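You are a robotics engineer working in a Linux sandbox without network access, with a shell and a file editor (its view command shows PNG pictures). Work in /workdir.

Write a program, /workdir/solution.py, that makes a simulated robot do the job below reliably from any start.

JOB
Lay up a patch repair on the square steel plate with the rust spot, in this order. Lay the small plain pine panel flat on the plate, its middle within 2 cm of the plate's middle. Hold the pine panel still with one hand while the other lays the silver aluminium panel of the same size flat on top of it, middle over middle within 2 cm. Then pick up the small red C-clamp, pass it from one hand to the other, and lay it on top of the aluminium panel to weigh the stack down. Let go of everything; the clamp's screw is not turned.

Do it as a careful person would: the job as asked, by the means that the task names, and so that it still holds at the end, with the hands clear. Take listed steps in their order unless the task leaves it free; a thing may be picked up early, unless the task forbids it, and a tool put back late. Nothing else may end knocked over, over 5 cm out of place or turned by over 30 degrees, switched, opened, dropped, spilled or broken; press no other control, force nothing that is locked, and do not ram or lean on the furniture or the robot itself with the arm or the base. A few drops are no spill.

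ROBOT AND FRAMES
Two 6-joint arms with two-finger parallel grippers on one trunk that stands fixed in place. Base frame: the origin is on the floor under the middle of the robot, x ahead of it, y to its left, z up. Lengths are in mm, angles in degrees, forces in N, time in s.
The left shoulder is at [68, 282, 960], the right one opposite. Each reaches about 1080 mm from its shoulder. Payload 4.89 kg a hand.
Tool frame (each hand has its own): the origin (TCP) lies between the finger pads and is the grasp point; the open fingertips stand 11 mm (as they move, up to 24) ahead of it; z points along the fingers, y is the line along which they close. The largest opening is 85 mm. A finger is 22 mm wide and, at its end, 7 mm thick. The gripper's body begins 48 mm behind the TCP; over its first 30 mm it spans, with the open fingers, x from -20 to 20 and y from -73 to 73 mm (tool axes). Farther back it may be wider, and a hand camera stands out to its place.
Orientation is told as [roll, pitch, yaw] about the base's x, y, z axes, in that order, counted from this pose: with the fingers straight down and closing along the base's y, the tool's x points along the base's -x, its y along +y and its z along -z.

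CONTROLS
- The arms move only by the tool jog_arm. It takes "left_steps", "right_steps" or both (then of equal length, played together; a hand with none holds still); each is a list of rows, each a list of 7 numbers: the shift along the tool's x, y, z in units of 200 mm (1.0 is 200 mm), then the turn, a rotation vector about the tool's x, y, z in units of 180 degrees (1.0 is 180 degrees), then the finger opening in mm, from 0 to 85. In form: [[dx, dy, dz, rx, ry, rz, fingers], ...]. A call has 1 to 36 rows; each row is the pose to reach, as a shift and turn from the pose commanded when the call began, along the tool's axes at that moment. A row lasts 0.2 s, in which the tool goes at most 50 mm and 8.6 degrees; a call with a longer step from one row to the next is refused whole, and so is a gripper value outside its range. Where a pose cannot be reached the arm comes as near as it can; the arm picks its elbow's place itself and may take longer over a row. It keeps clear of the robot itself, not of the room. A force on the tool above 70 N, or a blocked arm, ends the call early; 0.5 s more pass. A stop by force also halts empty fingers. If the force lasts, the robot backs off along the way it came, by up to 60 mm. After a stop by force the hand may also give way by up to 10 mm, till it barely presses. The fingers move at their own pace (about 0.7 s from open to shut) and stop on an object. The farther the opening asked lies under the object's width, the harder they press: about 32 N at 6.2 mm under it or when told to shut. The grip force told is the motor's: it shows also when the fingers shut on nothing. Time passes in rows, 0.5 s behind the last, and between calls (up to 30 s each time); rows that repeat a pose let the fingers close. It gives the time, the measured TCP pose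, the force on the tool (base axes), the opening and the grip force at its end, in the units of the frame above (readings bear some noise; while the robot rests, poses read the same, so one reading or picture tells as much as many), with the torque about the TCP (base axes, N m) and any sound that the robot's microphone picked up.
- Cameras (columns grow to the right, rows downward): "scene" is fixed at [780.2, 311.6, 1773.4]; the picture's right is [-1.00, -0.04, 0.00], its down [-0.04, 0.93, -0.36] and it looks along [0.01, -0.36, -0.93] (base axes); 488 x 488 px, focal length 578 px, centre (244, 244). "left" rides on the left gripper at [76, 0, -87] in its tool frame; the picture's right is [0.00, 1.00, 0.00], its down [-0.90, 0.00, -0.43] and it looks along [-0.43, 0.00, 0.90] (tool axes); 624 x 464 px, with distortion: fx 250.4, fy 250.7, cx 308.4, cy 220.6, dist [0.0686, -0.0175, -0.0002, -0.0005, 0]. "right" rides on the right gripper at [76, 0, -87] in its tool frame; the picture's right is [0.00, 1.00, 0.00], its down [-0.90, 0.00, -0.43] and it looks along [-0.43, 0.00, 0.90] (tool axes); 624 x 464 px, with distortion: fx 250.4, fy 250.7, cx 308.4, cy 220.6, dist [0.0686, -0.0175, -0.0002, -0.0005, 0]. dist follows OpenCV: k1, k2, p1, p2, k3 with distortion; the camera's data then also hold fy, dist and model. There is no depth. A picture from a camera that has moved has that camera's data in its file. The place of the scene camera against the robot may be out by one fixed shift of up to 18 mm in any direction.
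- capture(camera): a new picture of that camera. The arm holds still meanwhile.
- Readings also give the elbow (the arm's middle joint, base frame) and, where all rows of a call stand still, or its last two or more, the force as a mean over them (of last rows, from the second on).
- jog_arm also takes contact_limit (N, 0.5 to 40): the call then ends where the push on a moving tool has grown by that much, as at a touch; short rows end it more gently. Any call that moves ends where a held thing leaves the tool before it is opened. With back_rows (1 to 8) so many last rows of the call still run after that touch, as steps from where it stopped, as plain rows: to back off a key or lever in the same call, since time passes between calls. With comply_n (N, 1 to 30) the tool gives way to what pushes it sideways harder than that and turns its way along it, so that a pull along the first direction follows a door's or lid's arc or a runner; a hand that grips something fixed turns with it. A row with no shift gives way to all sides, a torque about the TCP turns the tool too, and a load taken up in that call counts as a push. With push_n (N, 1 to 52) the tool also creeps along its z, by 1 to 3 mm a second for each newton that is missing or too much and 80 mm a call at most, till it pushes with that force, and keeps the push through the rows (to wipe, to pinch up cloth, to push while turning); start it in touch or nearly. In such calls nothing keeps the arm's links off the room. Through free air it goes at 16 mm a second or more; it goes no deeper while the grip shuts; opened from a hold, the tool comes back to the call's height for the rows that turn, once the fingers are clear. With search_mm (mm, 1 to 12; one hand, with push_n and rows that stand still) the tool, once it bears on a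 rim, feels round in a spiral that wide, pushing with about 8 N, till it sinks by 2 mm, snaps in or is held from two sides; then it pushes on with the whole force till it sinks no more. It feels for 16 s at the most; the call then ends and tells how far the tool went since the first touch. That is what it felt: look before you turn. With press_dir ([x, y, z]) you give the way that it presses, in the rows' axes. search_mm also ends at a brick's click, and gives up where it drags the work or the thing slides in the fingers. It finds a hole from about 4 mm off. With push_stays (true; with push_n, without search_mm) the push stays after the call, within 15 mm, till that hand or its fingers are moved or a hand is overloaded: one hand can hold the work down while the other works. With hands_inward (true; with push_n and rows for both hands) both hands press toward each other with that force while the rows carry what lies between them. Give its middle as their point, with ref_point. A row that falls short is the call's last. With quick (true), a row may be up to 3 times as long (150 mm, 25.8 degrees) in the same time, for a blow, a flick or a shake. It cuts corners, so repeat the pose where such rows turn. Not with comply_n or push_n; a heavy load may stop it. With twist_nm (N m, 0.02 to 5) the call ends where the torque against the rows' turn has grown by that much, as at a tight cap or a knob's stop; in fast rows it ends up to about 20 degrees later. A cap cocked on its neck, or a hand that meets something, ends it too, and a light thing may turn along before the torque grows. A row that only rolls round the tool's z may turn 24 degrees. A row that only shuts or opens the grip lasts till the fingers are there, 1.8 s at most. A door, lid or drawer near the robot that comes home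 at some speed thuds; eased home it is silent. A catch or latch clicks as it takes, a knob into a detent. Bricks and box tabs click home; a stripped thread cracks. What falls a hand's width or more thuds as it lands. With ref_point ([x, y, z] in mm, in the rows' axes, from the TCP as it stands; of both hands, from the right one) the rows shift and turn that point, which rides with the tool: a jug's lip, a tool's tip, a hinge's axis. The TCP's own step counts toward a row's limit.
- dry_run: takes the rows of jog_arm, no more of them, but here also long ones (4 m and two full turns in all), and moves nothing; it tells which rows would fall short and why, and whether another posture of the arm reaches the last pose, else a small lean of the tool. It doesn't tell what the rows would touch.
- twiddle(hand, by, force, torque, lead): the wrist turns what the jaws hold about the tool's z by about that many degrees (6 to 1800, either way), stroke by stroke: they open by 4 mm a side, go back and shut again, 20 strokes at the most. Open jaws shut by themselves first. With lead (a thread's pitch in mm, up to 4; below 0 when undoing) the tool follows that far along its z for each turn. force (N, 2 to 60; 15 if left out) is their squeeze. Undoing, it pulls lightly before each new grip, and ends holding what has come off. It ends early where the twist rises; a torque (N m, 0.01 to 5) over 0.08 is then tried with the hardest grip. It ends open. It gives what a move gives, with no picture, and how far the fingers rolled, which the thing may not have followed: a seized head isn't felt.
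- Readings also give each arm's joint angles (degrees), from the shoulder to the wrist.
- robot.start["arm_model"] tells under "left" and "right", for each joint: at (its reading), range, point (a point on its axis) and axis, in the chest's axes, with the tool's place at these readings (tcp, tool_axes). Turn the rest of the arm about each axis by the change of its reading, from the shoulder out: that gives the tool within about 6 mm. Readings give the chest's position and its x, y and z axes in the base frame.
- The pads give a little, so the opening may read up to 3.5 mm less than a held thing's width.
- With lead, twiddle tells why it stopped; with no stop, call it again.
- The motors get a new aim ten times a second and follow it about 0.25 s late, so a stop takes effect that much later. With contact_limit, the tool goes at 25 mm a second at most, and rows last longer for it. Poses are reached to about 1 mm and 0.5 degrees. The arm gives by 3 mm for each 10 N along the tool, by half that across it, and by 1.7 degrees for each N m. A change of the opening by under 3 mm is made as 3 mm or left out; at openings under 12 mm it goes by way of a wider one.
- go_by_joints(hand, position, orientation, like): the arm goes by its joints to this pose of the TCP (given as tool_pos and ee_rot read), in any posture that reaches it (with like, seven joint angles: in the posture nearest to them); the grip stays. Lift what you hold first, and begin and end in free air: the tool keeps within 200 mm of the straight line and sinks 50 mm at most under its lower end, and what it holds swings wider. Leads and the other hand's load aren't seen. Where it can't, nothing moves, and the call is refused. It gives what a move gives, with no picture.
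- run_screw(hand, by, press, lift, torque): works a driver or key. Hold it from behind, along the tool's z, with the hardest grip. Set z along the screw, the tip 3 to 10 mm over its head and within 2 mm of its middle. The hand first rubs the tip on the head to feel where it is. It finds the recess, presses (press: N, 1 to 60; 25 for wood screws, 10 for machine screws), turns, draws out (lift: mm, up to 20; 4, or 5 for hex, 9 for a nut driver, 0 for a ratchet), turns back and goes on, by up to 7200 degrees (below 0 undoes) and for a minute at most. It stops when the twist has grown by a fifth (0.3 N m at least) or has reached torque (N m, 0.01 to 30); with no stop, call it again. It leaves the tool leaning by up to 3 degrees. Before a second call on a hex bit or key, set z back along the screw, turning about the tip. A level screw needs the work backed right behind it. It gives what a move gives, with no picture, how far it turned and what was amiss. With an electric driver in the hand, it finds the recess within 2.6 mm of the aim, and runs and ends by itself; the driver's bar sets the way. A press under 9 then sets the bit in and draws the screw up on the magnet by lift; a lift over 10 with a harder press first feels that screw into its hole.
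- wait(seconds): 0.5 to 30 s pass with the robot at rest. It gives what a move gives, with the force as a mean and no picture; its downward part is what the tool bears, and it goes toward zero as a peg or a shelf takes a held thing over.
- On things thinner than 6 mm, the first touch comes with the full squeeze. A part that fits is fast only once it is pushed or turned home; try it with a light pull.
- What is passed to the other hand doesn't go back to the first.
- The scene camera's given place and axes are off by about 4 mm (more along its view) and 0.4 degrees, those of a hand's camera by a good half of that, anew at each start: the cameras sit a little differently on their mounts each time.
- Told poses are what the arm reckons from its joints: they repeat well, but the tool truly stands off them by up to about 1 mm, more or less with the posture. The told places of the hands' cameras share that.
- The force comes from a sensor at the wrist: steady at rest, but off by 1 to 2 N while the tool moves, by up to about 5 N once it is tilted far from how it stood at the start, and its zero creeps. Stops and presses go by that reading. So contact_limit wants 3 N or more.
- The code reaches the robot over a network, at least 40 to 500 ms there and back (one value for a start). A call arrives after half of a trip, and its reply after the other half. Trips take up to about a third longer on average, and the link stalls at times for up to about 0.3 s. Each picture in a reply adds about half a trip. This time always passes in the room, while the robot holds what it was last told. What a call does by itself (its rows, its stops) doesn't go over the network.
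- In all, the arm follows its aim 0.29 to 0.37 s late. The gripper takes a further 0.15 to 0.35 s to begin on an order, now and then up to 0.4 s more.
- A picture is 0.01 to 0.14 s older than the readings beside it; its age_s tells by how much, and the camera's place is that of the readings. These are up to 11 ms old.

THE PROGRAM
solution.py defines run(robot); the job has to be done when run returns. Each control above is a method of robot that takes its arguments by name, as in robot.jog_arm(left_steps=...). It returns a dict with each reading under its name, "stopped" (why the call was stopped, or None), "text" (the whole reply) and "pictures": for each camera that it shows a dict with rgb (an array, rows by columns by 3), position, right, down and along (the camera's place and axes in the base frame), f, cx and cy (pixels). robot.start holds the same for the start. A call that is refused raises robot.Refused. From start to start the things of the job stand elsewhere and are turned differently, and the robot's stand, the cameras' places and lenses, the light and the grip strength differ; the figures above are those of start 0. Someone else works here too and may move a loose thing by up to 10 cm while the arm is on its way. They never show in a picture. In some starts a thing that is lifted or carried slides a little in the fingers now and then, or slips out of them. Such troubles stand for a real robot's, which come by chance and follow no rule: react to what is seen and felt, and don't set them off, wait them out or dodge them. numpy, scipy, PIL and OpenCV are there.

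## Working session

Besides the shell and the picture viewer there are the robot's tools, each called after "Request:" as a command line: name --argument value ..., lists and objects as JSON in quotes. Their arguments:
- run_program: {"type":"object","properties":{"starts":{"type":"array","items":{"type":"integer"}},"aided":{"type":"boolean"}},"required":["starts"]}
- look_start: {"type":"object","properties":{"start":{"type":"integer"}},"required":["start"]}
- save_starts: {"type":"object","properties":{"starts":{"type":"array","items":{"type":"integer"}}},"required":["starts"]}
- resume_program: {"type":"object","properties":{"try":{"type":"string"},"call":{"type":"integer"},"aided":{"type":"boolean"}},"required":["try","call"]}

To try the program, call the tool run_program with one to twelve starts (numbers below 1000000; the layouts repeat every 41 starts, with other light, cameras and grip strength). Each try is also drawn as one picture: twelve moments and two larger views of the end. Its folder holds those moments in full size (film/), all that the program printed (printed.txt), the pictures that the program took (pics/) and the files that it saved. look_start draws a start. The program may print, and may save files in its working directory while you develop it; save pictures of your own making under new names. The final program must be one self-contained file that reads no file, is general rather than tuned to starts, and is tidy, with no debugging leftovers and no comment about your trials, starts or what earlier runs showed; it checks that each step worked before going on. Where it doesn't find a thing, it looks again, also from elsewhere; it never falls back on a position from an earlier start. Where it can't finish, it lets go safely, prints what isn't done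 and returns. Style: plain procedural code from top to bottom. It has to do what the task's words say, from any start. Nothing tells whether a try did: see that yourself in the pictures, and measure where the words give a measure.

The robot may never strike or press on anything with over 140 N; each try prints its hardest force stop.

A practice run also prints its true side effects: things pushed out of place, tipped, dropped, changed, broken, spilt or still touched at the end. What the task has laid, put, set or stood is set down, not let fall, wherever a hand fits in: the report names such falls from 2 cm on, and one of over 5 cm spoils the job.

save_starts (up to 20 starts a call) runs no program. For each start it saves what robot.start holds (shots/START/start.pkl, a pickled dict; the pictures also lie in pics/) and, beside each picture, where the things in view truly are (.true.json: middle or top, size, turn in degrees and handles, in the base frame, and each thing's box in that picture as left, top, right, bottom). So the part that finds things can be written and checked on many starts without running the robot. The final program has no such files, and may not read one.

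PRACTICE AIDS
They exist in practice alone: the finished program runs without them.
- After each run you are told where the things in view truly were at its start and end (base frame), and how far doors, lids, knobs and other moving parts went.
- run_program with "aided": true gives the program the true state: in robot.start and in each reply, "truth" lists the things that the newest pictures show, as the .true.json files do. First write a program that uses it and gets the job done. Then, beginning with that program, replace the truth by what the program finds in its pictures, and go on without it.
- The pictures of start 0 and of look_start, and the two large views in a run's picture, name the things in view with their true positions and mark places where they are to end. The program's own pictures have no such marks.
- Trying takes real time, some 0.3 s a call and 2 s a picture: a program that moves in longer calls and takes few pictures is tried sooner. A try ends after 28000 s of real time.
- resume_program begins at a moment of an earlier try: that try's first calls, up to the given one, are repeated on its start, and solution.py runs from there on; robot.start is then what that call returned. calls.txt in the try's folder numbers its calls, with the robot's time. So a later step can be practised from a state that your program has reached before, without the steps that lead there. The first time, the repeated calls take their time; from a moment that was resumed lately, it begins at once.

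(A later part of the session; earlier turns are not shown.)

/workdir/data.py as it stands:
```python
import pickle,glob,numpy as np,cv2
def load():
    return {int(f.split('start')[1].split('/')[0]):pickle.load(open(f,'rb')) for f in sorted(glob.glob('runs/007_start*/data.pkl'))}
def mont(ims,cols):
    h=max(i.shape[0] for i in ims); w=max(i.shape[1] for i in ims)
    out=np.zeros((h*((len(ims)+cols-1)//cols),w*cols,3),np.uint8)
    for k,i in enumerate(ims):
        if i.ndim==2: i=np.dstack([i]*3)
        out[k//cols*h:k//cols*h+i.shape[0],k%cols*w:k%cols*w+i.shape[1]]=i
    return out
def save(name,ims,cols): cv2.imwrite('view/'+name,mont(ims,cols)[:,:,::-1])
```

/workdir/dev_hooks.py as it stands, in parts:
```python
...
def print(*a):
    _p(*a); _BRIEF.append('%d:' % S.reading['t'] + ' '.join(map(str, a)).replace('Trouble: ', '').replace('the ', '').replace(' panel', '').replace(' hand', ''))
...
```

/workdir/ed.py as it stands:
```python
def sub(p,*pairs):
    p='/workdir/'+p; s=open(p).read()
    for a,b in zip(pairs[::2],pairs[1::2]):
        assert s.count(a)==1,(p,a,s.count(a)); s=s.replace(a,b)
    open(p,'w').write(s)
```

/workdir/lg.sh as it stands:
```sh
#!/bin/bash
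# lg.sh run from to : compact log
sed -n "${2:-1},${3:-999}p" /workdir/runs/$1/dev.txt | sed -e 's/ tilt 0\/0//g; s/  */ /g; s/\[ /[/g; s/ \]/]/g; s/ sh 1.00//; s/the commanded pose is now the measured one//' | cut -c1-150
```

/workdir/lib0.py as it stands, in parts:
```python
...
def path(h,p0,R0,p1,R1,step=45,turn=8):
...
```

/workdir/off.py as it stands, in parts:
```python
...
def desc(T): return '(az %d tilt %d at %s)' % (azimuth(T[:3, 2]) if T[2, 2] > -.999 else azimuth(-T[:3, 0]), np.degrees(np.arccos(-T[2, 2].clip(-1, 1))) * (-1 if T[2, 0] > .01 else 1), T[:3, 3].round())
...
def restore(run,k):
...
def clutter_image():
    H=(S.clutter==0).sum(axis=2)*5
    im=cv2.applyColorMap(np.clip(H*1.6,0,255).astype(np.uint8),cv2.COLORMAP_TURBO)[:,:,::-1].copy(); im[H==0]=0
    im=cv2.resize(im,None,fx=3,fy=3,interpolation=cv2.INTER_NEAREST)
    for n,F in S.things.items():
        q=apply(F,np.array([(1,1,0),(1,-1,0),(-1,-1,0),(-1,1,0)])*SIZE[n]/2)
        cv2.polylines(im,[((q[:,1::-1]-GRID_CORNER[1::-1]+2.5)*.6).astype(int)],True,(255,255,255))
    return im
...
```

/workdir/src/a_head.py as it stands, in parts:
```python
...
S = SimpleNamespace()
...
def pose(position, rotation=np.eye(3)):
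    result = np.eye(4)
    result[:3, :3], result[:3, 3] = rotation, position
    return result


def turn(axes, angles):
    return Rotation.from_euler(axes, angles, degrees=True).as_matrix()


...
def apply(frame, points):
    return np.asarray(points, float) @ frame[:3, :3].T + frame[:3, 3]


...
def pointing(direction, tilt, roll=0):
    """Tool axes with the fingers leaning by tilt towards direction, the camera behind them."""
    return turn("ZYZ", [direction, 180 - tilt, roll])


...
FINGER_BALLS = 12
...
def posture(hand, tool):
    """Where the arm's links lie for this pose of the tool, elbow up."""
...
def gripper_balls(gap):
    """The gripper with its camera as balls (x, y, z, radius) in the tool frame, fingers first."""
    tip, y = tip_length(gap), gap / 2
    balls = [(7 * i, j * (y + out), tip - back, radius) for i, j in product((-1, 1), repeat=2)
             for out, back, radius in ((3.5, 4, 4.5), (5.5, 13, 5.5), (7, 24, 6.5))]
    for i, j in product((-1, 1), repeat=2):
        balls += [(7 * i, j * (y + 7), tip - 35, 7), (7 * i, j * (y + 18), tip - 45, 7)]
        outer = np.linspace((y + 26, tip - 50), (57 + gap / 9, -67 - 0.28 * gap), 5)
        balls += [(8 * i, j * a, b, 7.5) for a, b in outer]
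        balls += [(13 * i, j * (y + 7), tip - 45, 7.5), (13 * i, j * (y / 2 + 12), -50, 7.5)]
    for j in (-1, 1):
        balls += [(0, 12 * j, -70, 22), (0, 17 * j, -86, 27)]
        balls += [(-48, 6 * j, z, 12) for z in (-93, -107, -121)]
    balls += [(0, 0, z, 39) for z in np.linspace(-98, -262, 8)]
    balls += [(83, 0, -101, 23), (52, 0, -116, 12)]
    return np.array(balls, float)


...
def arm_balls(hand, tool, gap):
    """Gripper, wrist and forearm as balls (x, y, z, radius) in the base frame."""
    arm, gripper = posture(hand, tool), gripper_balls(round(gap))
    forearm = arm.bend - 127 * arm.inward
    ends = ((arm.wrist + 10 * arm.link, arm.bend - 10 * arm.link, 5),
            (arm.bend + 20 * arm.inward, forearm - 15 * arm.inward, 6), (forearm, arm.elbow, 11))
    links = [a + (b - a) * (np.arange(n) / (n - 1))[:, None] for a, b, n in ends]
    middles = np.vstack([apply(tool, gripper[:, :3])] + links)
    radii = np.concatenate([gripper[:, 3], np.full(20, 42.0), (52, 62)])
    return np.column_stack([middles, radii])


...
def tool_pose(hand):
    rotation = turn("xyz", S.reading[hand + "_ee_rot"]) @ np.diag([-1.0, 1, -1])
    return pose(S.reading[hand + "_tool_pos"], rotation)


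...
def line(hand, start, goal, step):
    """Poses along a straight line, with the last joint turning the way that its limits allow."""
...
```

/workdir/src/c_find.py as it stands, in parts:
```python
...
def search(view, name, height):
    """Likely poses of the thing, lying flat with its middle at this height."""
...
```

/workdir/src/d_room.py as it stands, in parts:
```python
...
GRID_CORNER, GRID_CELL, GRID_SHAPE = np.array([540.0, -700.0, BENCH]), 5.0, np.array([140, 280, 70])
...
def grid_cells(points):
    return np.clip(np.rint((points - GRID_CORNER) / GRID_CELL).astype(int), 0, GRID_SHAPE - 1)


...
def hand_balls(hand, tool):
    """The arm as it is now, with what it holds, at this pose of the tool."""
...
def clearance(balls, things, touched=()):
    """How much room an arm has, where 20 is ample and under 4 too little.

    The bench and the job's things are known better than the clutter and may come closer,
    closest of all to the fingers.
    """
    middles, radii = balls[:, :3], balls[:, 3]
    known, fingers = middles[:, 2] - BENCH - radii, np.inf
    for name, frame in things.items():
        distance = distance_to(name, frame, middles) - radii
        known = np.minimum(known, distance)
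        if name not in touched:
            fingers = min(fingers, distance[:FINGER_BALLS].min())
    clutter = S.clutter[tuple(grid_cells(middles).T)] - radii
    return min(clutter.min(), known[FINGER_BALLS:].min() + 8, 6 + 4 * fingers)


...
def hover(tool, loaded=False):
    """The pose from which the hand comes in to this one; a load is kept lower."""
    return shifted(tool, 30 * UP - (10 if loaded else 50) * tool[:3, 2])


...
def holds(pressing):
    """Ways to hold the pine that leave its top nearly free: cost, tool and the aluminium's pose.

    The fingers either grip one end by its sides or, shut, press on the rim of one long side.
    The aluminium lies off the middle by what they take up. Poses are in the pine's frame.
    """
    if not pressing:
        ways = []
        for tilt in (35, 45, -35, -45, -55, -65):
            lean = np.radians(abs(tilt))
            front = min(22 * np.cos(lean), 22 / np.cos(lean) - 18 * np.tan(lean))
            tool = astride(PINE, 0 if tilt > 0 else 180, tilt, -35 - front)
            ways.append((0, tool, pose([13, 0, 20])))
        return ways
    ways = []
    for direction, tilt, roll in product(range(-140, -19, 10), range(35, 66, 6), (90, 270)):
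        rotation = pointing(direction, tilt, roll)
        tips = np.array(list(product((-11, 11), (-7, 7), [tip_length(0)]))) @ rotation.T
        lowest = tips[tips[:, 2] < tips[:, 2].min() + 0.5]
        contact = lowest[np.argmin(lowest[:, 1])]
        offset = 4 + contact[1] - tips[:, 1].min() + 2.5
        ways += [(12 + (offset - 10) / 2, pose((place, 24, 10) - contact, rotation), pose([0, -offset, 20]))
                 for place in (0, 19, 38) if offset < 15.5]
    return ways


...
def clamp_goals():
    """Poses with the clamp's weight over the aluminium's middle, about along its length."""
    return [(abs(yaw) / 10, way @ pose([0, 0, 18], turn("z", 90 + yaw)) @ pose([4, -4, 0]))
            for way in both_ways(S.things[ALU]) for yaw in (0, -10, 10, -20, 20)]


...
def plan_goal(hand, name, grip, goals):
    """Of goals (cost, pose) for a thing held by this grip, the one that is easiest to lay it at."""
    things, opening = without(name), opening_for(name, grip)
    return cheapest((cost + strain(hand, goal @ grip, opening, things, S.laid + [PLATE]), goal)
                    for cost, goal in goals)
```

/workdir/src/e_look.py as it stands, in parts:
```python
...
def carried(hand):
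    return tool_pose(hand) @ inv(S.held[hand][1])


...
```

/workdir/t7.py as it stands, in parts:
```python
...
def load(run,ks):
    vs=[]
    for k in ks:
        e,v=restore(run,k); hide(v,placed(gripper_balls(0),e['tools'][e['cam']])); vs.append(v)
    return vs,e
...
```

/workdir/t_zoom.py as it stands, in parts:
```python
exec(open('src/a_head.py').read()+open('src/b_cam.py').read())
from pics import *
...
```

```bash
cd /workdir; cp -r src src_v3; ./lg.sh 022_start103 12 16; ./lg.sh 022_start114 12 16; ./lg.sh 022_start114 | grep -B3 -A6 "clamp is not"; grep -h HIGH runs/02[012]*/dev.txt | sort | uniq -c | sort -k5 -n | tail -5; grep -h "STOP" runs/02[012]*/dev.txt | grep -v "left the tool" | head
```

```text
 #13 right fit12 pine fit 0.55 moved 1.0/0.4 err [-1.6 -0.2 0.] yaw 0.3 
 in right (az 0 tilt 40 at [678. -247. 834.]) off [-0.6 -0.3 -0.2] t 79 call 32
 #14 right fit6 pine fit 0.40 sh 0.93 moved 8.8/0.6 err [-55.6 -0.1 -7.] yaw 1.9 
Trouble: the right hand didn't get hold of the pine panel.
 #15 right measure steel q 1.35 moved 0.2 err [-2.1 -0.2 0.] yaw -0.0
 #13 right fit12 pine fit 0.60 moved 0.6/0.0 err [-0.1 0.6 0.] yaw 0.2 
 in right (az 0 tilt 40 at [728. -235. 834.]) off [0. 0.2 -0.3] t 86 call 34
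 #14 right fit6 pine fit 0.31 sh 0.69 moved 7.8/0.2 err [-60.7 70.6 6.5] yaw 1.4 
Trouble: the right hand didn't get hold of the pine panel.
 #15 right measure steel q 1.45 moved 0.4 err [-1. 0.1 0.] yaw -0.1
 #32 right measure alumi q 1.41 moved 0.9 err [-0.7 0.1 0.] yaw -0.7
plan_clamp cost 0.7 0s
 #33 left fit12 clamp fit 0.11 moved 13.3/3.0 err [-29. 37.1 0.] yaw -58.8 
Trouble: the clamp is not where it was.
 #34 right measure steel q 1.38 moved 0.2 err [-1.2 -0. 0.] yaw -0.3
 #35 right measure alumi q 1.40 moved 0.2 err [-0.9 0.3 0.] yaw -0.7
 #36 left measure clamp q 0.21 moved 23.7 err [-10.6 54.7 0.] yaw -57.4
 #36 left candidates clamp 2 6.7s err [-0. -1.5 0.] yaw -0.3
 #37 left measure clamp q 1.49 moved 0.4 err [0.4 -1.2 0.] yaw 0.0
plan_clamp cost inf 0s
      1    HIGH carry right 111
      1    HIGH carry left 112
      2    HIGH carry left 113
      1    HIGH carry left 114
      1    HIGH carry left 252
   STOP call 62 t 139 stopped in row 14 (left hand): the arm was blocked (forearm on something outside); the commanded pose is now t 0.0 56.0
   STOP call 63 t 142 stopped in row 4 (left hand): the arm was blocked (forearm on something outside); the commanded pose is now th 0.0 56.0
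   STOP call 65 t 151 stopped in row 4 (left hand): the arm was blocked (forearm on something outside); the commanded pose is now th 0.0 55.9
   STOP call 64 t 146 stopped in row 3 (left hand): the arm was blocked (forearm on something outside); the commanded pose is now th 0.0 56.1
   STOP call 86 t 209 stopped in row 4 (left hand): the arm was blocked (forearm on something outside); the commanded pose is now th 0.0 56.0
```

Request:
run_program --starts '[118,119,120,121,122,83,87,104]' --aided true

```text
start 118: the program ran to its end; ended at 261 s after 129 calls; force stops 0; side effects: none; picture: runs/023_start118/film.png
truly, at the start (base frame, mm): pine cleat middle [676.0, -308.0, 820.0], turned 0.0 degrees; hitch plate middle [966.0, -14.0, 816.0], turned 146.0 degrees; aluminium spacer middle [814.0, -175.0, 820.0], turned 0.0 degrees; C-clamp middle [701.0, 6.0, 818.0], turned 162.0 degrees; pipe coupling middle [775.0, 380.0, 832.0], turned -107.0 degrees; screw assortment box middle [905.0, 174.0, 855.0], turned 8.0 degrees
truly, at the end (base frame, mm): pine cleat middle [967.0, -15.0, 832.0], turned -130.0 degrees; hitch plate middle [966.0, -14.0, 816.0], turned 146.0 degrees; aluminium spacer middle [977.0, -25.0, 852.0], turned 51.0 degrees; C-clamp middle [979.0, -18.0, 870.0], turned 141.0 degrees; pipe coupling middle [775.0, 380.0, 832.0], turned -107.0 degrees; screw assortment box middle [905.0, 174.0, 855.0], turned 8.0 degrees; shade cloth roll middle [885.0, 630.0, 1023.0], turned 5.0 degrees
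truly, parts that move: grinding wheel turns from 0 (shut) to 360 (open) degrees: 0 at the start, 0 to 0 on the way, 0 at the end; soldering station switch turns from 0 (shut) to 50 (open) degrees: -0 at the start, -0 to -0 on the way, -0 at the end
86:pine slipped out of right. 256:The stack is laid up. | cpu 45 pics 42

start 119: the program ran to its end; ended at 209 s after 112 calls; force stops 0; side effects: none; picture: runs/023_start119/film.png
truly, at the start (base frame, mm): pine cleat middle [802.0, -256.0, 820.0], turned 0.0 degrees; hitch plate middle [1013.0, -81.0, 816.0], turned 79.0 degrees; aluminium spacer middle [806.0, -129.0, 820.0], turned 0.0 degrees; C-clamp middle [798.0, 100.0, 818.0], turned -14.0 degrees; pipe coupling middle [875.0, 330.0, 832.0], turned -107.0 degrees
truly, at the end (base frame, mm): pine cleat middle [1010.0, -79.0, 832.0], turned 53.0 degrees; hitch plate middle [1013.0, -81.0, 816.0], turned 79.0 degrees; aluminium spacer middle [1020.0, -87.0, 852.0], turned 53.0 degrees; C-clamp middle [1020.0, -81.0, 870.0], turned 142.0 degrees; pipe coupling middle [875.0, 330.0, 832.0], turned -107.0 degrees
truly, parts that move: soldering station switch turns from 0 (shut) to 50 (open) degrees: -0 at the start, -0 to -0 on the way, -0 at the end
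204:The stack is laid up. | cpu 36 pics 35

start 120: the program ran to its end; ended at 395 s after 196 calls; force stops 0; side effects: none; picture: runs/023_start120/film.png
truly, at the start (base frame, mm): pine cleat middle [814.0, -338.0, 820.0], turned 0.0 degrees; hitch plate middle [848.0, 20.0, 816.0], turned -48.0 degrees; aluminium spacer middle [871.0, -409.0, 820.0], turned 0.0 degrees; C-clamp middle [785.0, 363.0, 818.0], turned 81.0 degrees; drill battery A middle [1025.0, -420.0, 838.0], turned -90.0 degrees; drill battery B middle [1025.0, -515.0, 838.0], turned -90.0 degrees
truly, at the end (base frame, mm): pine cleat middle [847.0, 20.0, 832.0], turned -90.0 degrees; hitch plate middle [848.0, 20.0, 816.0], turned -48.0 degrees; aluminium spacer middle [845.0, 6.0, 852.0], turned 90.0 degrees; C-clamp middle [848.0, 2.0, 870.0], turned 0.0 degrees; pipe coupling middle [825.0, 430.0, 832.0], turned -107.0 degrees; screw assortment box middle [955.0, 224.0, 855.0], turned 8.0 degrees
truly, parts that move: soldering station switch turns from 0 (shut) to 50 (open) degrees: -0 at the start, -0 to -0 on the way, -0 at the end; grinding wheel turns from 0 (shut) to 360 (open) degrees: 0 at the start, 0 to 0 on the way, 0 at the end; grey stone grinder switch turns from 0 (shut) to 50 (open) degrees: -0 at the start, -0 to -0 on the way, -0 at the end; oil cupboard door turns from 0 (shut) to 110 (open) degrees: 0 at the start, 0 to 0 on the way, 0 at the end
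81:pine slipped out of right. 120:pine slipped out of right. 164:pine slipped out of right. 207:pine slipped out of right. 389:The stack is laid up. | cpu 56 pics 63

start 121: the program ran to its end; ended at 385 s after 210 calls; force stops 0; side effects: none; picture: runs/023_start121/film.png
truly, at the start (base frame, mm): pine cleat middle [760.0, -398.0, 820.0], turned 0.0 degrees; hitch plate middle [739.0, -189.0, 816.0], turned -38.0 degrees; aluminium spacer middle [877.0, -379.0, 820.0], turned 0.0 degrees; C-clamp middle [689.0, 95.0, 818.0], turned -128.0 degrees; pipe coupling middle [775.0, 330.0, 832.0], turned -107.0 degrees; screw assortment box middle [905.0, 124.0, 855.0], turned 8.0 degrees
truly, at the end (base frame, mm): pine cleat middle [739.0, -190.0, 832.0], turned 31.0 degrees; hitch plate middle [739.0, -189.0, 816.0], turned -38.0 degrees; aluminium spacer middle [752.0, -182.0, 852.0], turned -150.0 degrees; C-clamp middle [755.0, -178.0, 870.0], turned 111.0 degrees; pipe coupling middle [775.0, 330.0, 832.0], turned -107.0 degrees; screw assortment box middle [905.0, 124.0, 855.0], turned 8.0 degrees
truly, parts that move: grinding wheel turns from 0 (shut) to 360 (open) degrees: 0 at the start, 0 to 0 on the way, 0 at the end; soldering station switch turns from 0 (shut) to 50 (open) degrees: -0 at the start, -0 to -0 on the way, -0 at the end
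191:left has no clear way. 234:left has no clear way. 276:left has no clear way. 315:left has no clear way. 380:The stack is laid up. | cpu 39 pics 64

start 122: the program ran to its end; ended at 242 s after 113 calls; force stops 0; side effects: none; picture: runs/023_start122/film.png
truly, at the start (base frame, mm): pine cleat middle [790.0, -67.0, 820.0], turned 0.0 degrees; hitch plate middle [1029.0, -44.0, 816.0], turned -179.0 degrees; aluminium spacer middle [856.0, -361.0, 820.0], turned 0.0 degrees; C-clamp middle [703.0, 25.0, 818.0], turned -70.0 degrees; pipe coupling middle [775.0, 330.0, 832.0], turned -107.0 degrees; screw assortment box middle [905.0, 124.0, 855.0], turned 8.0 degrees
truly, at the end (base frame, mm): pine cleat middle [1026.0, -42.0, 832.0], turned 52.0 degrees; hitch plate middle [1029.0, -44.0, 816.0], turned -179.0 degrees; aluminium spacer middle [1038.0, -52.0, 852.0], turned 52.0 degrees; C-clamp middle [1040.0, -46.0, 870.0], turned 140.0 degrees; pipe coupling middle [775.0, 330.0, 832.0], turned -107.0 degrees; shade cloth roll middle [885.0, 580.0, 1023.0], turned 5.0 degrees
truly, parts that move: grinding wheel turns from 0 (shut) to 360 (open) degrees: 0 at the start, 0 to 0 on the way, 0 at the end; soldering station switch turns from 0 (shut) to 50 (open) degrees: -0 at the start, -0 to -0 on the way, -0 at the end
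237:The stack is laid up. | cpu 35 pics 35

start 83: the program ran to its end; ended at 357 s after 169 calls; force stops 0; side effects: none; picture: runs/023_start83/film.png
truly, at the start (base frame, mm): pine cleat middle [826.0, -146.0, 820.0], turned 0.0 degrees; hitch plate middle [831.0, 3.0, 816.0], turned 58.0 degrees; aluminium spacer middle [929.0, -263.0, 820.0], turned 0.0 degrees; C-clamp middle [798.0, 263.0, 818.0], turned -161.0 degrees; pipe coupling middle [825.0, 380.0, 832.0], turned -107.0 degrees
truly, at the end (base frame, mm): pine cleat middle [832.0, 2.0, 832.0], turned 100.0 degrees; hitch plate middle [831.0, 3.0, 816.0], turned 58.0 degrees; aluminium spacer middle [835.0, -9.0, 852.0], turned 100.0 degrees; C-clamp middle [830.0, -7.0, 870.0], turned -171.0 degrees; pipe coupling middle [825.0, 380.0, 832.0], turned -107.0 degrees; screw assortment box middle [955.0, 174.0, 855.0], turned 8.0 degrees
truly, parts that move: soldering station switch turns from 0 (shut) to 50 (open) degrees: -0 at the start, -0 to -0 on the way, -0 at the end; grinding wheel turns from 0 (shut) to 360 (open) degrees: 0 at the start, 0 to 0 on the way, 0 at the end; grey stone grinder switch turns from 0 (shut) to 50 (open) degrees: -0 at the start, -0 to -0 on the way, -0 at the end
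80:pine moved as came. 123:pine slipped out of right. 202:aluminium slipped out of right. 352:The stack is laid up. | cpu 44 pics 55

start 87: the program ran to its end; ended at 228 s after 113 calls; force stops 0; side effects: none; picture: runs/023_start87/film.png
truly, at the start (base frame, mm): pine cleat middle [873.0, -198.0, 820.0], turned 0.0 degrees; hitch plate middle [1029.0, -84.0, 816.0], turned 94.0 degrees; aluminium spacer middle [743.0, -411.0, 820.0], turned 0.0 degrees; C-clamp middle [801.0, 202.0, 818.0], turned 0.0 degrees; pipe coupling middle [825.0, 330.0, 832.0], turned -107.0 degrees; screw assortment box middle [955.0, 124.0, 855.0], turned 8.0 degrees
truly, at the end (base frame, mm): pine cleat middle [1028.0, -84.0, 832.0], turned 52.0 degrees; hitch plate middle [1029.0, -84.0, 816.0], turned 94.0 degrees; aluminium spacer middle [1039.0, -91.0, 852.0], turned 52.0 degrees; C-clamp middle [1038.0, -87.0, 870.0], turned 141.0 degrees; pipe coupling middle [825.0, 330.0, 832.0], turned -107.0 degrees; shade cloth roll middle [935.0, 580.0, 1023.0], turned 5.0 degrees
truly, parts that move: grinding wheel turns from 0 (shut) to 360 (open) degrees: 0 at the start, 0 to 0 on the way, 0 at the end; soldering station switch turns from 0 (shut) to 50 (open) degrees: -0 at the start, -0 to -0 on the way, -0 at the end
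223:The stack is laid up. | cpu 35 pics 35

start 104: the program ran to its end; ended at 268 s after 150 calls; force stops 0; side effects: none; picture: runs/023_start104/film.png
truly, at the start (base frame, mm): pine cleat middle [928.0, -247.0, 820.0], turned 0.0 degrees; hitch plate middle [769.0, 0.0, 816.0], turned 171.0 degrees; aluminium spacer middle [812.0, -276.0, 820.0], turned 0.0 degrees; C-clamp middle [962.0, 49.0, 818.0], turned 51.0 degrees; pipe coupling middle [825.0, 380.0, 832.0], turned -107.0 degrees; screw assortment box middle [955.0, 174.0, 855.0], turned 8.0 degrees
truly, at the end (base frame, mm): pine cleat middle [768.0, 0.0, 832.0], turned 0.0 degrees; hitch plate middle [769.0, 0.0, 816.0], turned 171.0 degrees; aluminium spacer middle [782.0, 0.0, 852.0], turned 179.0 degrees; C-clamp middle [778.0, -2.0, 870.0], turned -91.0 degrees; screw assortment box middle [955.0, 174.0, 855.0], turned 8.0 degrees
truly, parts that move: soldering station switch turns from 0 (shut) to 50 (open) degrees: -0 at the start, -0 to -0 on the way, -0 at the end
112:aluminium slipped out of right. 179:aside clamp 264:The stack is laid up. | cpu 36 pics 48
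```

```bash
cd /workdir; grep "STOP" runs/02[0123]*/dev.txt | grep -v "left the tool" | cut -c1-110; grep  HIGH runs/02[0123]*/dev.txt | awk '$NF>100' | cut -c6-; ./lg.sh 023_start121 28 45
```

```text
runs/021_start100/dev.txt:   STOP call 62 t 139 stopped in row 14 (left hand): the arm was blocked (forearm on
runs/021_start100/dev.txt:   STOP call 63 t 142 stopped in row 4 (left hand): the arm was blocked (forearm on 
runs/021_start97/dev.txt:   STOP call 65 t 151 stopped in row 4 (left hand): the arm was blocked (forearm on s
runs/022_start108/dev.txt:   STOP call 64 t 146 stopped in row 3 (left hand): the arm was blocked (forearm on 
runs/022_start114/dev.txt:   STOP call 86 t 209 stopped in row 4 (left hand): the arm was blocked (forearm on 
020_start88/dev.txt:   HIGH carry left 114
020_start89/dev.txt:   HIGH carry left 113
020_start90/dev.txt:   HIGH carry left 113
020_start91/dev.txt:   HIGH carry left 112
020_start91/dev.txt:   HIGH carry right 111
022_start110/dev.txt:   HIGH carry left 252
023_start120/dev.txt:   HIGH carry left 112
 #22 left fit6 pine fit 0.47 moved 1.3/0.0 err [1.4 1.4 0.4] yaw 0.4 
 closed left pine 55.9 22.9 [0.3 0.8 0.3]
 #23 right SEAT alumi fit 0.61 sh 0.82 moved 1.0/0.2 err [-0.8 1.4 -1.4] yaw 0.1 | before 0.59 err [-0.8 1.4 -0.4] yaw 0.1
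 #24 right SEAT alumi fit 0.57 sh 0.81 moved 0.4/0.2 err [-0.8 1. -1.6] yaw 0.1 | before 0.59 err [-0.8 1. -1.2] yaw 0.1
 release right (az -149 tilt 0 at [751. -182. 863.]) [0.8 0.9 -0.1] [-0.9 -0.5 -0.7] other [0.3 0.8 -0.4] call 70
 #25 right measure steel q 1.38 moved 0.3 err [0.4 1.1 0.] yaw -0.2
 #26 right measure alumi q 1.38 moved 2.2 err [0. 1. 0.] yaw 0.4
plan_clamp cost 0.7 0s
 #27 right fit12 clamp fit 0.60 moved 0.8/0.2 err [-1. -0.6 0.] yaw 0.1 
 in right (az -37 tilt 29 at [688. 104. 837.]) off [-0.4 -0.3 -0.2] t 162 call 85
 #28 right fit6 clamp fit 0.59 moved 0.9/0.0 err [-0.5 -0.8 -0.9] yaw 0.1 
 closed right clamp 40.8 24.6 [0. -1.6 2.6]
 #29 right SEAT clamp fit 0.56 sh 0.88 moved 0.2/0.6 err [-0.5 0.7 -0.6] yaw -0.2 tilt 0/1 | before 0.56 err [-0.5 0.7 -0.8] yaw -0.2
 #30 left fit12 clamp fit 0.69 sh 0.87 moved 1.9/1.1 err [1.3 0.6 1.] yaw 0.9 
 in left (az -59 tilt 39 at [769. 39. 878.]) off [0.1 -0.2 -0.2] t 181 call 95
 #31 left fit6 clamp fit 0.68 sh 0.77 moved 0.7/0.0 err [0.2 1.2 1.4] yaw 0.9 
 closed left clamp 40.8 25.5 [1.1 0.9 1.]
Trouble: the left hand has no clear way.
```

```bash
cd /workdir; python3 - <<'E'
import pickle,re
for run,a,b in (('021_start100',59,66),('021_start97',62,67),('022_start108',61,66),('022_start114',83,88)):
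    d=pickle.load(open(f'runs/{run}/log.pkl','rb')); print(run)
    for i in range(a,b):
        k,n,arg,t=d['calls'][i-1]
        if k=='capture': print(i,'cap'); continue
        g=lambda key: re.search(key+r': (\[.*?\])',t).group(1)
        print(i,list(arg)[:1],g('left_tool_pos'),g('left_force'),g('left_elbow'),(re.search(r'stopped in.*',t) or [''])[0][11:75])
E
./lg.sh 021_start100 | grep -A1 "in left" | head -3
```

```text
021_start100
59 cap
60 [] [846.9, 32.0, 913.6] [2.8, 0.6, -5.1] [379.1, 256.0, 1189.1] 
61 ['contact_limit'] [890.5, 40.7, 863.2] [2.9, 0.6, -5.1] [411.0, 256.0, 1134.1] 
62 ['contact_limit'] [893.1, 40.0, 875.9] [3.3, 0.9, -5.6] [408.9, 257.1, 1138.9] row 14 (left hand): the arm was blocked (forearm on something ou
63 ['push_n'] [895.6, 39.6, 879.9] [3.2, 0.8, -5.6] [410.1, 256.9, 1137.2] row 4 (left hand): the arm was blocked (forearm on something out
64 [] [895.7, 39.7, 879.9] [2.7, 0.7, -5.4] [410.1, 256.9, 1137.2] 
65 cap
021_start97
62 [] [940.2, -41.0, 915.3] [0.3, 0.9, -1.0] [417.1, 225.0, 1082.0] 
63 ['contact_limit'] [984.5, -33.3, 862.5] [0.3, 1.3, -0.9] [438.8, 229.9, 988.1] 
64 ['contact_limit'] [984.9, -33.2, 860.1] [0.5, 1.3, -0.9] [440.1, 230.2, 980.0] 
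65 ['push_n'] [986.2, -34.4, 863.1] [0.5, 1.2, -1.3] [440.1, 228.8, 975.3] row 4 (left hand): the arm was blocked (forearm on something out
66 [] [986.5, -34.5, 863.3] [0.1, 1.4, -1.0] [440.1, 228.8, 975.3] 
022_start108
61 [] [917.3, -9.8, 913.6] [-0.3, -1.4, -5.2] [410.0, 278.1, 1154.9] 
62 ['contact_limit'] [962.3, -18.2, 863.2] [0.4, -1.2, -4.4] [438.9, 270.9, 1082.9] 
63 ['contact_limit'] [962.6, -18.1, 867.3] [0.4, -1.4, -4.1] [440.0, 270.9, 1079.0] 
64 ['push_n'] [964.3, -18.9, 868.9] [0.3, -1.6, -4.6] [440.0, 270.9, 1079.0] row 3 (left hand): the arm was blocked (forearm on something out
65 [] [964.3, -19.0, 869.2] [0.4, -2.2, -4.9] [440.0, 270.9, 1079.0] 
022_start114
83 [] [934.7, -7.2, 915.3] [0.4, -1.0, -1.6] [415.1, 259.8, 1131.1] 
84 ['contact_limit'] [982.2, -7.4, 864.7] [0.2, -0.8, -2.1] [443.2, 259.0, 1051.0] 
85 ['contact_limit'] [983.0, -7.9, 868.1] [0.3, -1.0, -2.2] [444.0, 259.0, 1045.8] 
86 ['push_n'] [985.9, -9.3, 881.5] [0.7, -1.0, -2.1] [442.9, 259.1, 1051.9] row 4 (left hand): the arm was blocked (forearm on something out
87 [] [985.9, -9.0, 881.7] [0.6, -0.7, -1.7] [443.0, 259.0, 1050.9] 
 in left (az 10 tilt 65 at [891. 40. 864.]) off [-0.9 0.3 -0.4] t 134 call 61
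 STOP call 62 t 139 stopped in row 14 (left hand): the arm was blocked (forearm on something outside); the commanded pose is now t 0.0 56.0
--
```

```bash
cd /workdir; ls runs/021_start100/film; cat > /tmp/a.py <<'E'
import sys; sys.path.insert(0,'/workdir')
from off import *
import off,re
ims=[]
for run,c in (('021_start100',62),('021_start97',65),('022_start108',64),('022_start114',86)):
    restore(run,0); d=pickle.load(open(f'runs/{run}/log.pkl','rb')); k=min(i for i,e in enumerate(d['log']) if e['call']>c)
    e,v=restore(run,k); T=e['tools']['left']; B=arm_balls('left',T,0); room=S.clutter[tuple(grid_cells(B[:,:3]).T)]-B[:,3]
    print(run,desc(T),'forearm'); print(np.column_stack([B[-12:-4],room[-12:-4]]).round())
    im=clutter_image()
    for b in B[-22:]: cv2.circle(im,[int(x) for x in (b[1::-1]-GRID_CORNER[1::-1]+2.5)*.6],int(b[3]*.6),(255,255,255))
    ims.append(im[:, 300:])
save('a.png',ims,2)
E
python3 /tmp/a.py
```

```text
00_0s.png
01_13s.png
02_26s.png
03_54s.png
04_79s.png
05_96s.png
06_117s.png
07_139s.png
08_166s.png
09_187s.png
10_223s.png
11_240s.png
021_start100 (az 10 tilt -66 at [896.  40. 880.]) forearm
[[ 693.  147.  887.   42.  149.]
 [ 687.  134.  887.   42.  162.]
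 [ 659.  147.  912.   42.  187.]
 [ 632.  160.  937.   42.  219.]
 [ 604.  172.  962.   42.  250.]
 [ 577.  185.  987.   42.  285.]
 [ 550.  198. 1012.   42.  311.]
 [ 522.  211. 1037.   42.  326.]]
021_start97 (az 9 tilt 66 at [986. -34. 863.]) forearm
[[787.  79. 873.  42.  13.]
 [780.  65. 873.  42.  18.]
 [747.  82. 884.  42.  47.]
 [713.  99. 894.  42.  57.]
 [679. 116. 904.  42.  83.]
 [645. 133. 914.  42. 114.]
 [611. 150. 925.  42. 148.]
 [578. 167. 935.  42. 178.]]
022_start108 (az -10 tilt 66 at [964. -19. 869.]) forearm
[[758. 168. 875.  42.  73.]
 [753. 154. 875.  42.  78.]
 [722. 166. 895.  42. 114.]
 [690. 179. 916.  42. 147.]
 [659. 191. 936.  42. 181.]
 [628. 203. 957.  42. 205.]
 [597. 216. 977.  42. 238.]
 [566. 228. 998.  42. 268.]]
022_start114 (az 0 tilt 67 at [986.  -9. 882.]) forearm
[[778. 141. 885.  42.  60.]
 [772. 127. 885.  42.  70.]
 [739. 141. 901.  42. 102.]
 [707. 155. 918.  42. 139.]
 [674. 169. 935.  42. 172.]
 [641. 182. 951.  42. 208.]
 [609. 196. 968.  42. 231.]
 [576. 210. 985.  42. 258.]]
```

View /workdir/view/a.png

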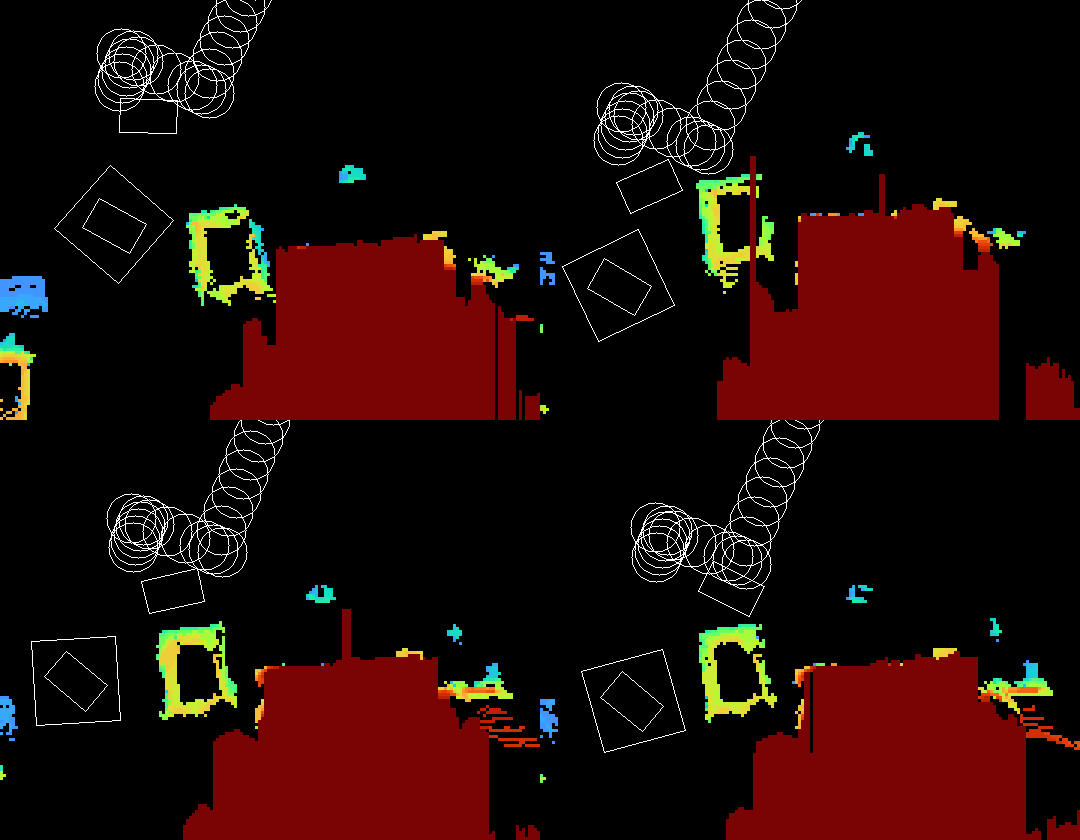

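```bash
cd /workdir; cat > /tmp/a.py <<'E'
import sys; sys.path.insert(0,'/workdir')
from off import *
import off,re,json
st=pickle.load(open('shots/0/start.pkl','rb')); m=st['arm_model']['left']
def fk(q):
    P=[np.array(p,float) for p in m['point']]; A=[np.array(a,float) for a in m['axis']]; tcp=np.array(m['tcp'],float)
    for i in range(len(P)):
        R=Rotation.from_rotvec(A[i]*np.radians(q[i]-m['at'][i]))
        for j in range(i+1,len(P)): P[j]=P[i]+R.apply(P[j]-P[i]); A[j]=R.apply(A[j])
        tcp=P[i]+R.apply(tcp-P[i])
    return [p+(0,0,960) for p in P+[tcp]],A
for run,cs in (('021_start100',(61,)),('021_start97',(63,64)),('022_start108',(62,)),('022_start114',(84,))):
    d=pickle.load(open(f'runs/{run}/log.pkl','rb'))
    for c in cs:
        t=d['calls'][c-1][3]; g=lambda key: np.array(json.loads(re.search(key+r': (\[.*?\])',t).group(1)))
        P,A=fk(g('left_joint angles')); T=pose(g('left_tool_pos'),turn('xyz',g('left_ee_rot'))@np.diag([-1.,1,-1])); a=posture('left',T)
        print(run,c,'tcp',T[:3,3],'elbow',g('left_elbow'),a.elbow,'bend',a.bend,'J',P[4],P[5],'wrist',a.wrist)
E
python3 /tmp/a.py; grep -h "in left" runs/02[0-3]*/dev.txt | awk '{print $6}' | sort -n | uniq -c | tr '\n' ';'
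```

```text
021_start100 61 tcp [890.5  40.7 863.2] elbow [ 411.   256.  1134.1] [ 414.   262.5 1134.6] bend [629.9  19.8 877.5] J [681.6 135.7 877. ] [630.   19.6 877. ] wrist [674.6  -0.1 964.7]
021_start97 63 tcp [984.5 -33.3 862.5] elbow [438.8 229.9 988.1] [442.2 236.1 986.8] bend [723.5 -47.9 877.9] J [778.4  66.6 878. ] [723.4 -47.9 878. ] wrist [768.2 -69.3 964.8]
021_start97 64 tcp [984.9 -33.2 860.1] elbow [440.1 230.2 980. ] [442.4 235.9 981.6] bend [723.8 -48.3 873.6] J [779.3  66.1 872.6] [724.2 -48.3 872.6] wrist [767.9 -69.5 960.8]
022_start108 62 tcp [962.3 -18.2 863.2] elbow [ 438.9  270.9 1082.9] [ 441.3  277.7 1082.5] bend [706.4  35.8 875.6] J [750.8 154.3 876.3] [706.3  35.4 876.3] wrist [746.6  20.8 965.9]
022_start114 84 tcp [982.2  -7.4 864.7] elbow [ 443.2  259.  1051. ] [ 445.4  265.6 1050.9] bend [721.2  10.6 876.2] J [768.3 127.8 875.6] [720.9  10.  875.6] wrist [762.3  -5.8 965.8]
      1 -65;      2 -45;      1 -34;      2 -15;      1 10;      1 19;      1 20;     38 29;     21 34;      1 39;      1 40;     22 45;      3 46;      1 47;      1 50;      1 52;      2 58;      3 59;      4 65;
```

View /workdir/runs/021_start100/film/07_139s.png

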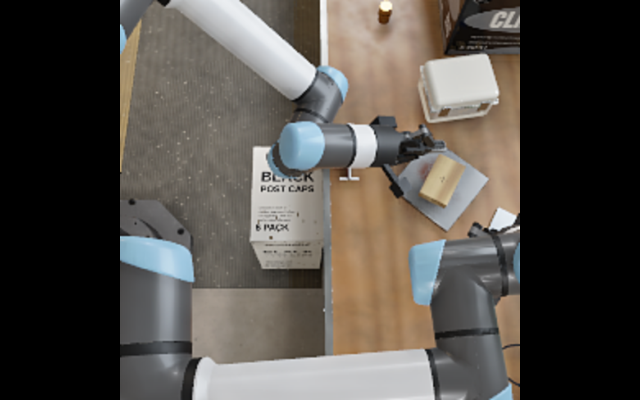

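```bash
cd /workdir; python3 - <<'E'
import pickle,re,glob,json,numpy as np
np.set_printoptions(precision=1,suppress=True)
for p in sorted(glob.glob('runs/02[0-3]*/log.pkl')):
    C=pickle.load(open(p,'rb'))['calls']; idx=[i for i,c in enumerate(C) if 'push_n' in c[2]]
    if not idx: continue
    i=idx[-1]; g=lambda j,key: np.array(json.loads(re.search(key+r': (\[.*?\])',C[j][3]).group(1)))
    later=[j for j in range(i+1,i+9) if j<len(C) and C[j][0]!='capture']
    print(p[5:-8],'dz %.1f'%(g(i,'left_tool_pos')-g(i-2,'left_tool_pos'))[2],'F',np.array([g(j,'left_force')[2]-g(i-2,'left_force')[2] for j in [i-1,i]+later]))
E
```

```text
021_start100 dz 16.7 F [-0.5 -0.5 -0.3 -0.6 -0.3 -0.2 -0.4 -0.2]
021_start101 dz -6.1 F [ 0.9 11.9 10.4 10.9 10.8 10.7 10.6 10.3]
021_start103 dz -7.4 F [ 0.4  8.3  8.3 -0.7 -1.  -0.5 -0.8 -0.7 -1.3]
021_start107 dz -7.1 F [ 1.1  6.4  6.5  0.3 -0.4 -0.7 -0.6 -0.9 -0.7]
021_start93 dz -6.5 F [0.8 6.8 7.1 6.9 6.5 6.7 6.4 6.4]
021_start97 dz 0.6 F [ 0.  -0.4 -0.1 -0.5 -0.2 -0.5 -0.6 -0.2]
021_start99 dz -7.4 F [1.3 6.9 7.1 7.  6.8 7.  6.9 6.8]
022_start103 dz -8.5 F [0.7 8.7 7.8 7.8 7.1 7.4 7.4 6.7]
022_start107 dz -6.6 F [0.1 5.3 5.6 5.8 5.9 5.1 5.4 5.5]
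022_start108 dz 5.7 F [ 0.3 -0.2 -0.5 -0.5 -0.7 -0.4 -0.2 -0.6]
022_start114 dz 16.8 F [-0.1  0.   0.4 -0.4  0.  -0.1  0.   0.2]
022_start116 dz -7.7 F [1.4 7.4 7.7 7.2 7.7 7.6 7.5 7. ]
023_start118 dz -7.6 F [1.5 8.1 8.1 7.2 7.7 7.7 7.6 7.4]
023_start119 dz -7.3 F [0.5 8.6 8.9 8.9 8.6 8.4 8.8 8.5]
023_start122 dz -6.0 F [1.4 6.5 6.2 6.4 6.4 6.2 6.  6.9]
023_start87 dz -7.8 F [1.6 7.  7.  7.3 6.8 6.1 6.5 6.5]
```

```bash
cd /workdir
python3 - <<'E'
from ed import sub
sub('src/a_head.py','''    ends = ((arm.wrist + 10 * arm.link, arm.bend - 10 * arm.link, 5),
            (arm.bend + 20 * arm.inward, forearm - 15 * arm.inward, 6), (forearm, arm.elbow, 11))''',
'''    ends = ((arm.wrist + 10 * arm.link, arm.bend - 26 * arm.link, 5),
            (arm.bend + 20 * arm.inward, forearm - 26 * arm.inward, 6), (forearm, arm.elbow, 11))''',
'np.linspace(-98, -262, 8)','np.linspace(-98, -272, 8)')
sub('src/d_room.py','''    The bench and the job's things are known better than the clutter and may come closer,
    closest of all to the fingers.''','''    The bench and the job's things are known better than the clutter and may come closer
    to the gripper, closest of all to its fingers.''',
'''    return min(clutter.min(), known[FINGER_BALLS:].min() + 8, 6 + 4 * fingers)''',
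'''    known += np.where(radii < 40, 8, -4)
    return min(clutter.min(), known[FINGER_BALLS:].min(), 6 + 4 * fingers)''','range(35, 66, 6)','range(35, 60, 6)')
E
./lg.sh 023_start121 45 56; cat > /tmp/a.py <<'E'
import sys; sys.path.insert(0,'/workdir')
from off import *
import off
e,v=restore('023_start121',31); c,plan=plan_goal('left',CLAMP,inv(carried('right'))@tool_pose('left'),clamp_goals())
S.held={'right':None,'left':(CLAMP,inv(carried('right'))@tool_pose('left'))}; S.aim['right']=pose([590,-340,1060],pointing(0,0))
goal=hover(plan@S.held['left'][1],True); print(c,desc(S.aim['left']),desc(goal),posture('left',S.aim['left']).roll,posture('left',goal).roll)
for T in line('left',S.aim['left'],goal,22): a=posture('left',T); print(desc(T),a.reachable,round(a.stretch),round(a.roll),round(T[:3,2]@a.inward,2),round(clearance(hand_balls('left',T),S.things)))
E
python3 /tmp/a.py | awk 'NR%2==1'; ./lg.sh 022_start110 | grep -B2 -A3 HIGH
```

```text
Trouble: the left hand has no clear way.
 #32 left SEAT clamp fit 0.59 sh 0.84 moved 0.6/0.0 err [0.2 0.8 0.8] yaw 0.6 | before 0.60 err [0.2 0.8 1.4] yaw 0.6
 #33 left SEAT clamp fit 0.58 sh 0.85 moved 0.8/0.2 err [-0.2 0.9 0.4] yaw 0.6 | before 0.57 err [-0.2 0.9 1.2] yaw 0.6
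 release left (az -14 tilt 39 at [801. -36. 837.]) [-0.2 -0.4 0.8] [0.8 0.6 0.2] other [-0.3 -0.2 0.5] call 106
 #34 right measure steel q 1.38 moved 0.5 err [-0.2 0.9 0.] yaw -0.2
 #35 right measure clamp q 1.46 moved 0.4 err [0.4 1.9 0.] yaw -0.4
 #36 right measure alumi q 1.38 moved 0.2 err [0. 1.3 0.] yaw 0.4
 #37 left fit12 clamp fit 0.58 moved 1.6/0.0 err [1.9 1.3 0.] yaw -0.4 
 in left (az -15 tilt 29 at [803. -35. 837.]) off [-0.3 -0.4 0.] t 230 call 121
 #38 left fit6 clamp fit 0.59 moved 0.6/0.8 err [0.5 1.4 0.5] yaw 0.3 
 closed left clamp 40.8 25.6 [0.4 0.5 -0.2]
Trouble: the left hand has no clear way.
0.0 (az -59 tilt 39 at [769.  39. 878.]) (az 31 tilt 39 at [ 710. -210.  926.]) -41.5851548792271 72.6634907767435
(az -49 tilt 35 at [760.   0. 886.]) True 589 -24 0.32 47
(az -35 tilt 32 at [751. -38. 893.]) True 608 -6 0.12 49
(az -18 tilt 30 at [742. -76. 900.]) True 636 11 -0.09 32
(az 0 tilt 30 at [ 732. -114.  908.]) True 672 29 -0.28 19
(az 14 tilt 33 at [ 723. -152.  915.]) True 714 46 -0.45 25
(az 26 tilt 37 at [ 714. -191.  923.]) True 759 64 -0.57 37
 #28 left fit6 clamp fit 0.46 moved 2.4/0.0 err [5.5 0.9 -0.4] yaw 0.5 
 closed left clamp 40.3 31.4 [0.6 -0.1 1.9]
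 HIGH carry left 252
 #29 left SEAT clamp fit 0.50 sh 0.87 moved 2.9/1.5 err [1.3 -4.1 -0.4] yaw 1.2 tilt 2/2 | before 0.08 err [1.3 -4.1 2.5] yaw 1.2 tilt 2/1
 #30 right fit12 clamp fit 0.67 sh 0.88 moved 1.9/2.1 err [-1.2 -0.8 0.] yaw -0.8 tilt 3/2 
 in right (az 87 tilt 31 at [805. -287. 874.]) off [0. 0.9 -0.2] t 194 call 97
```

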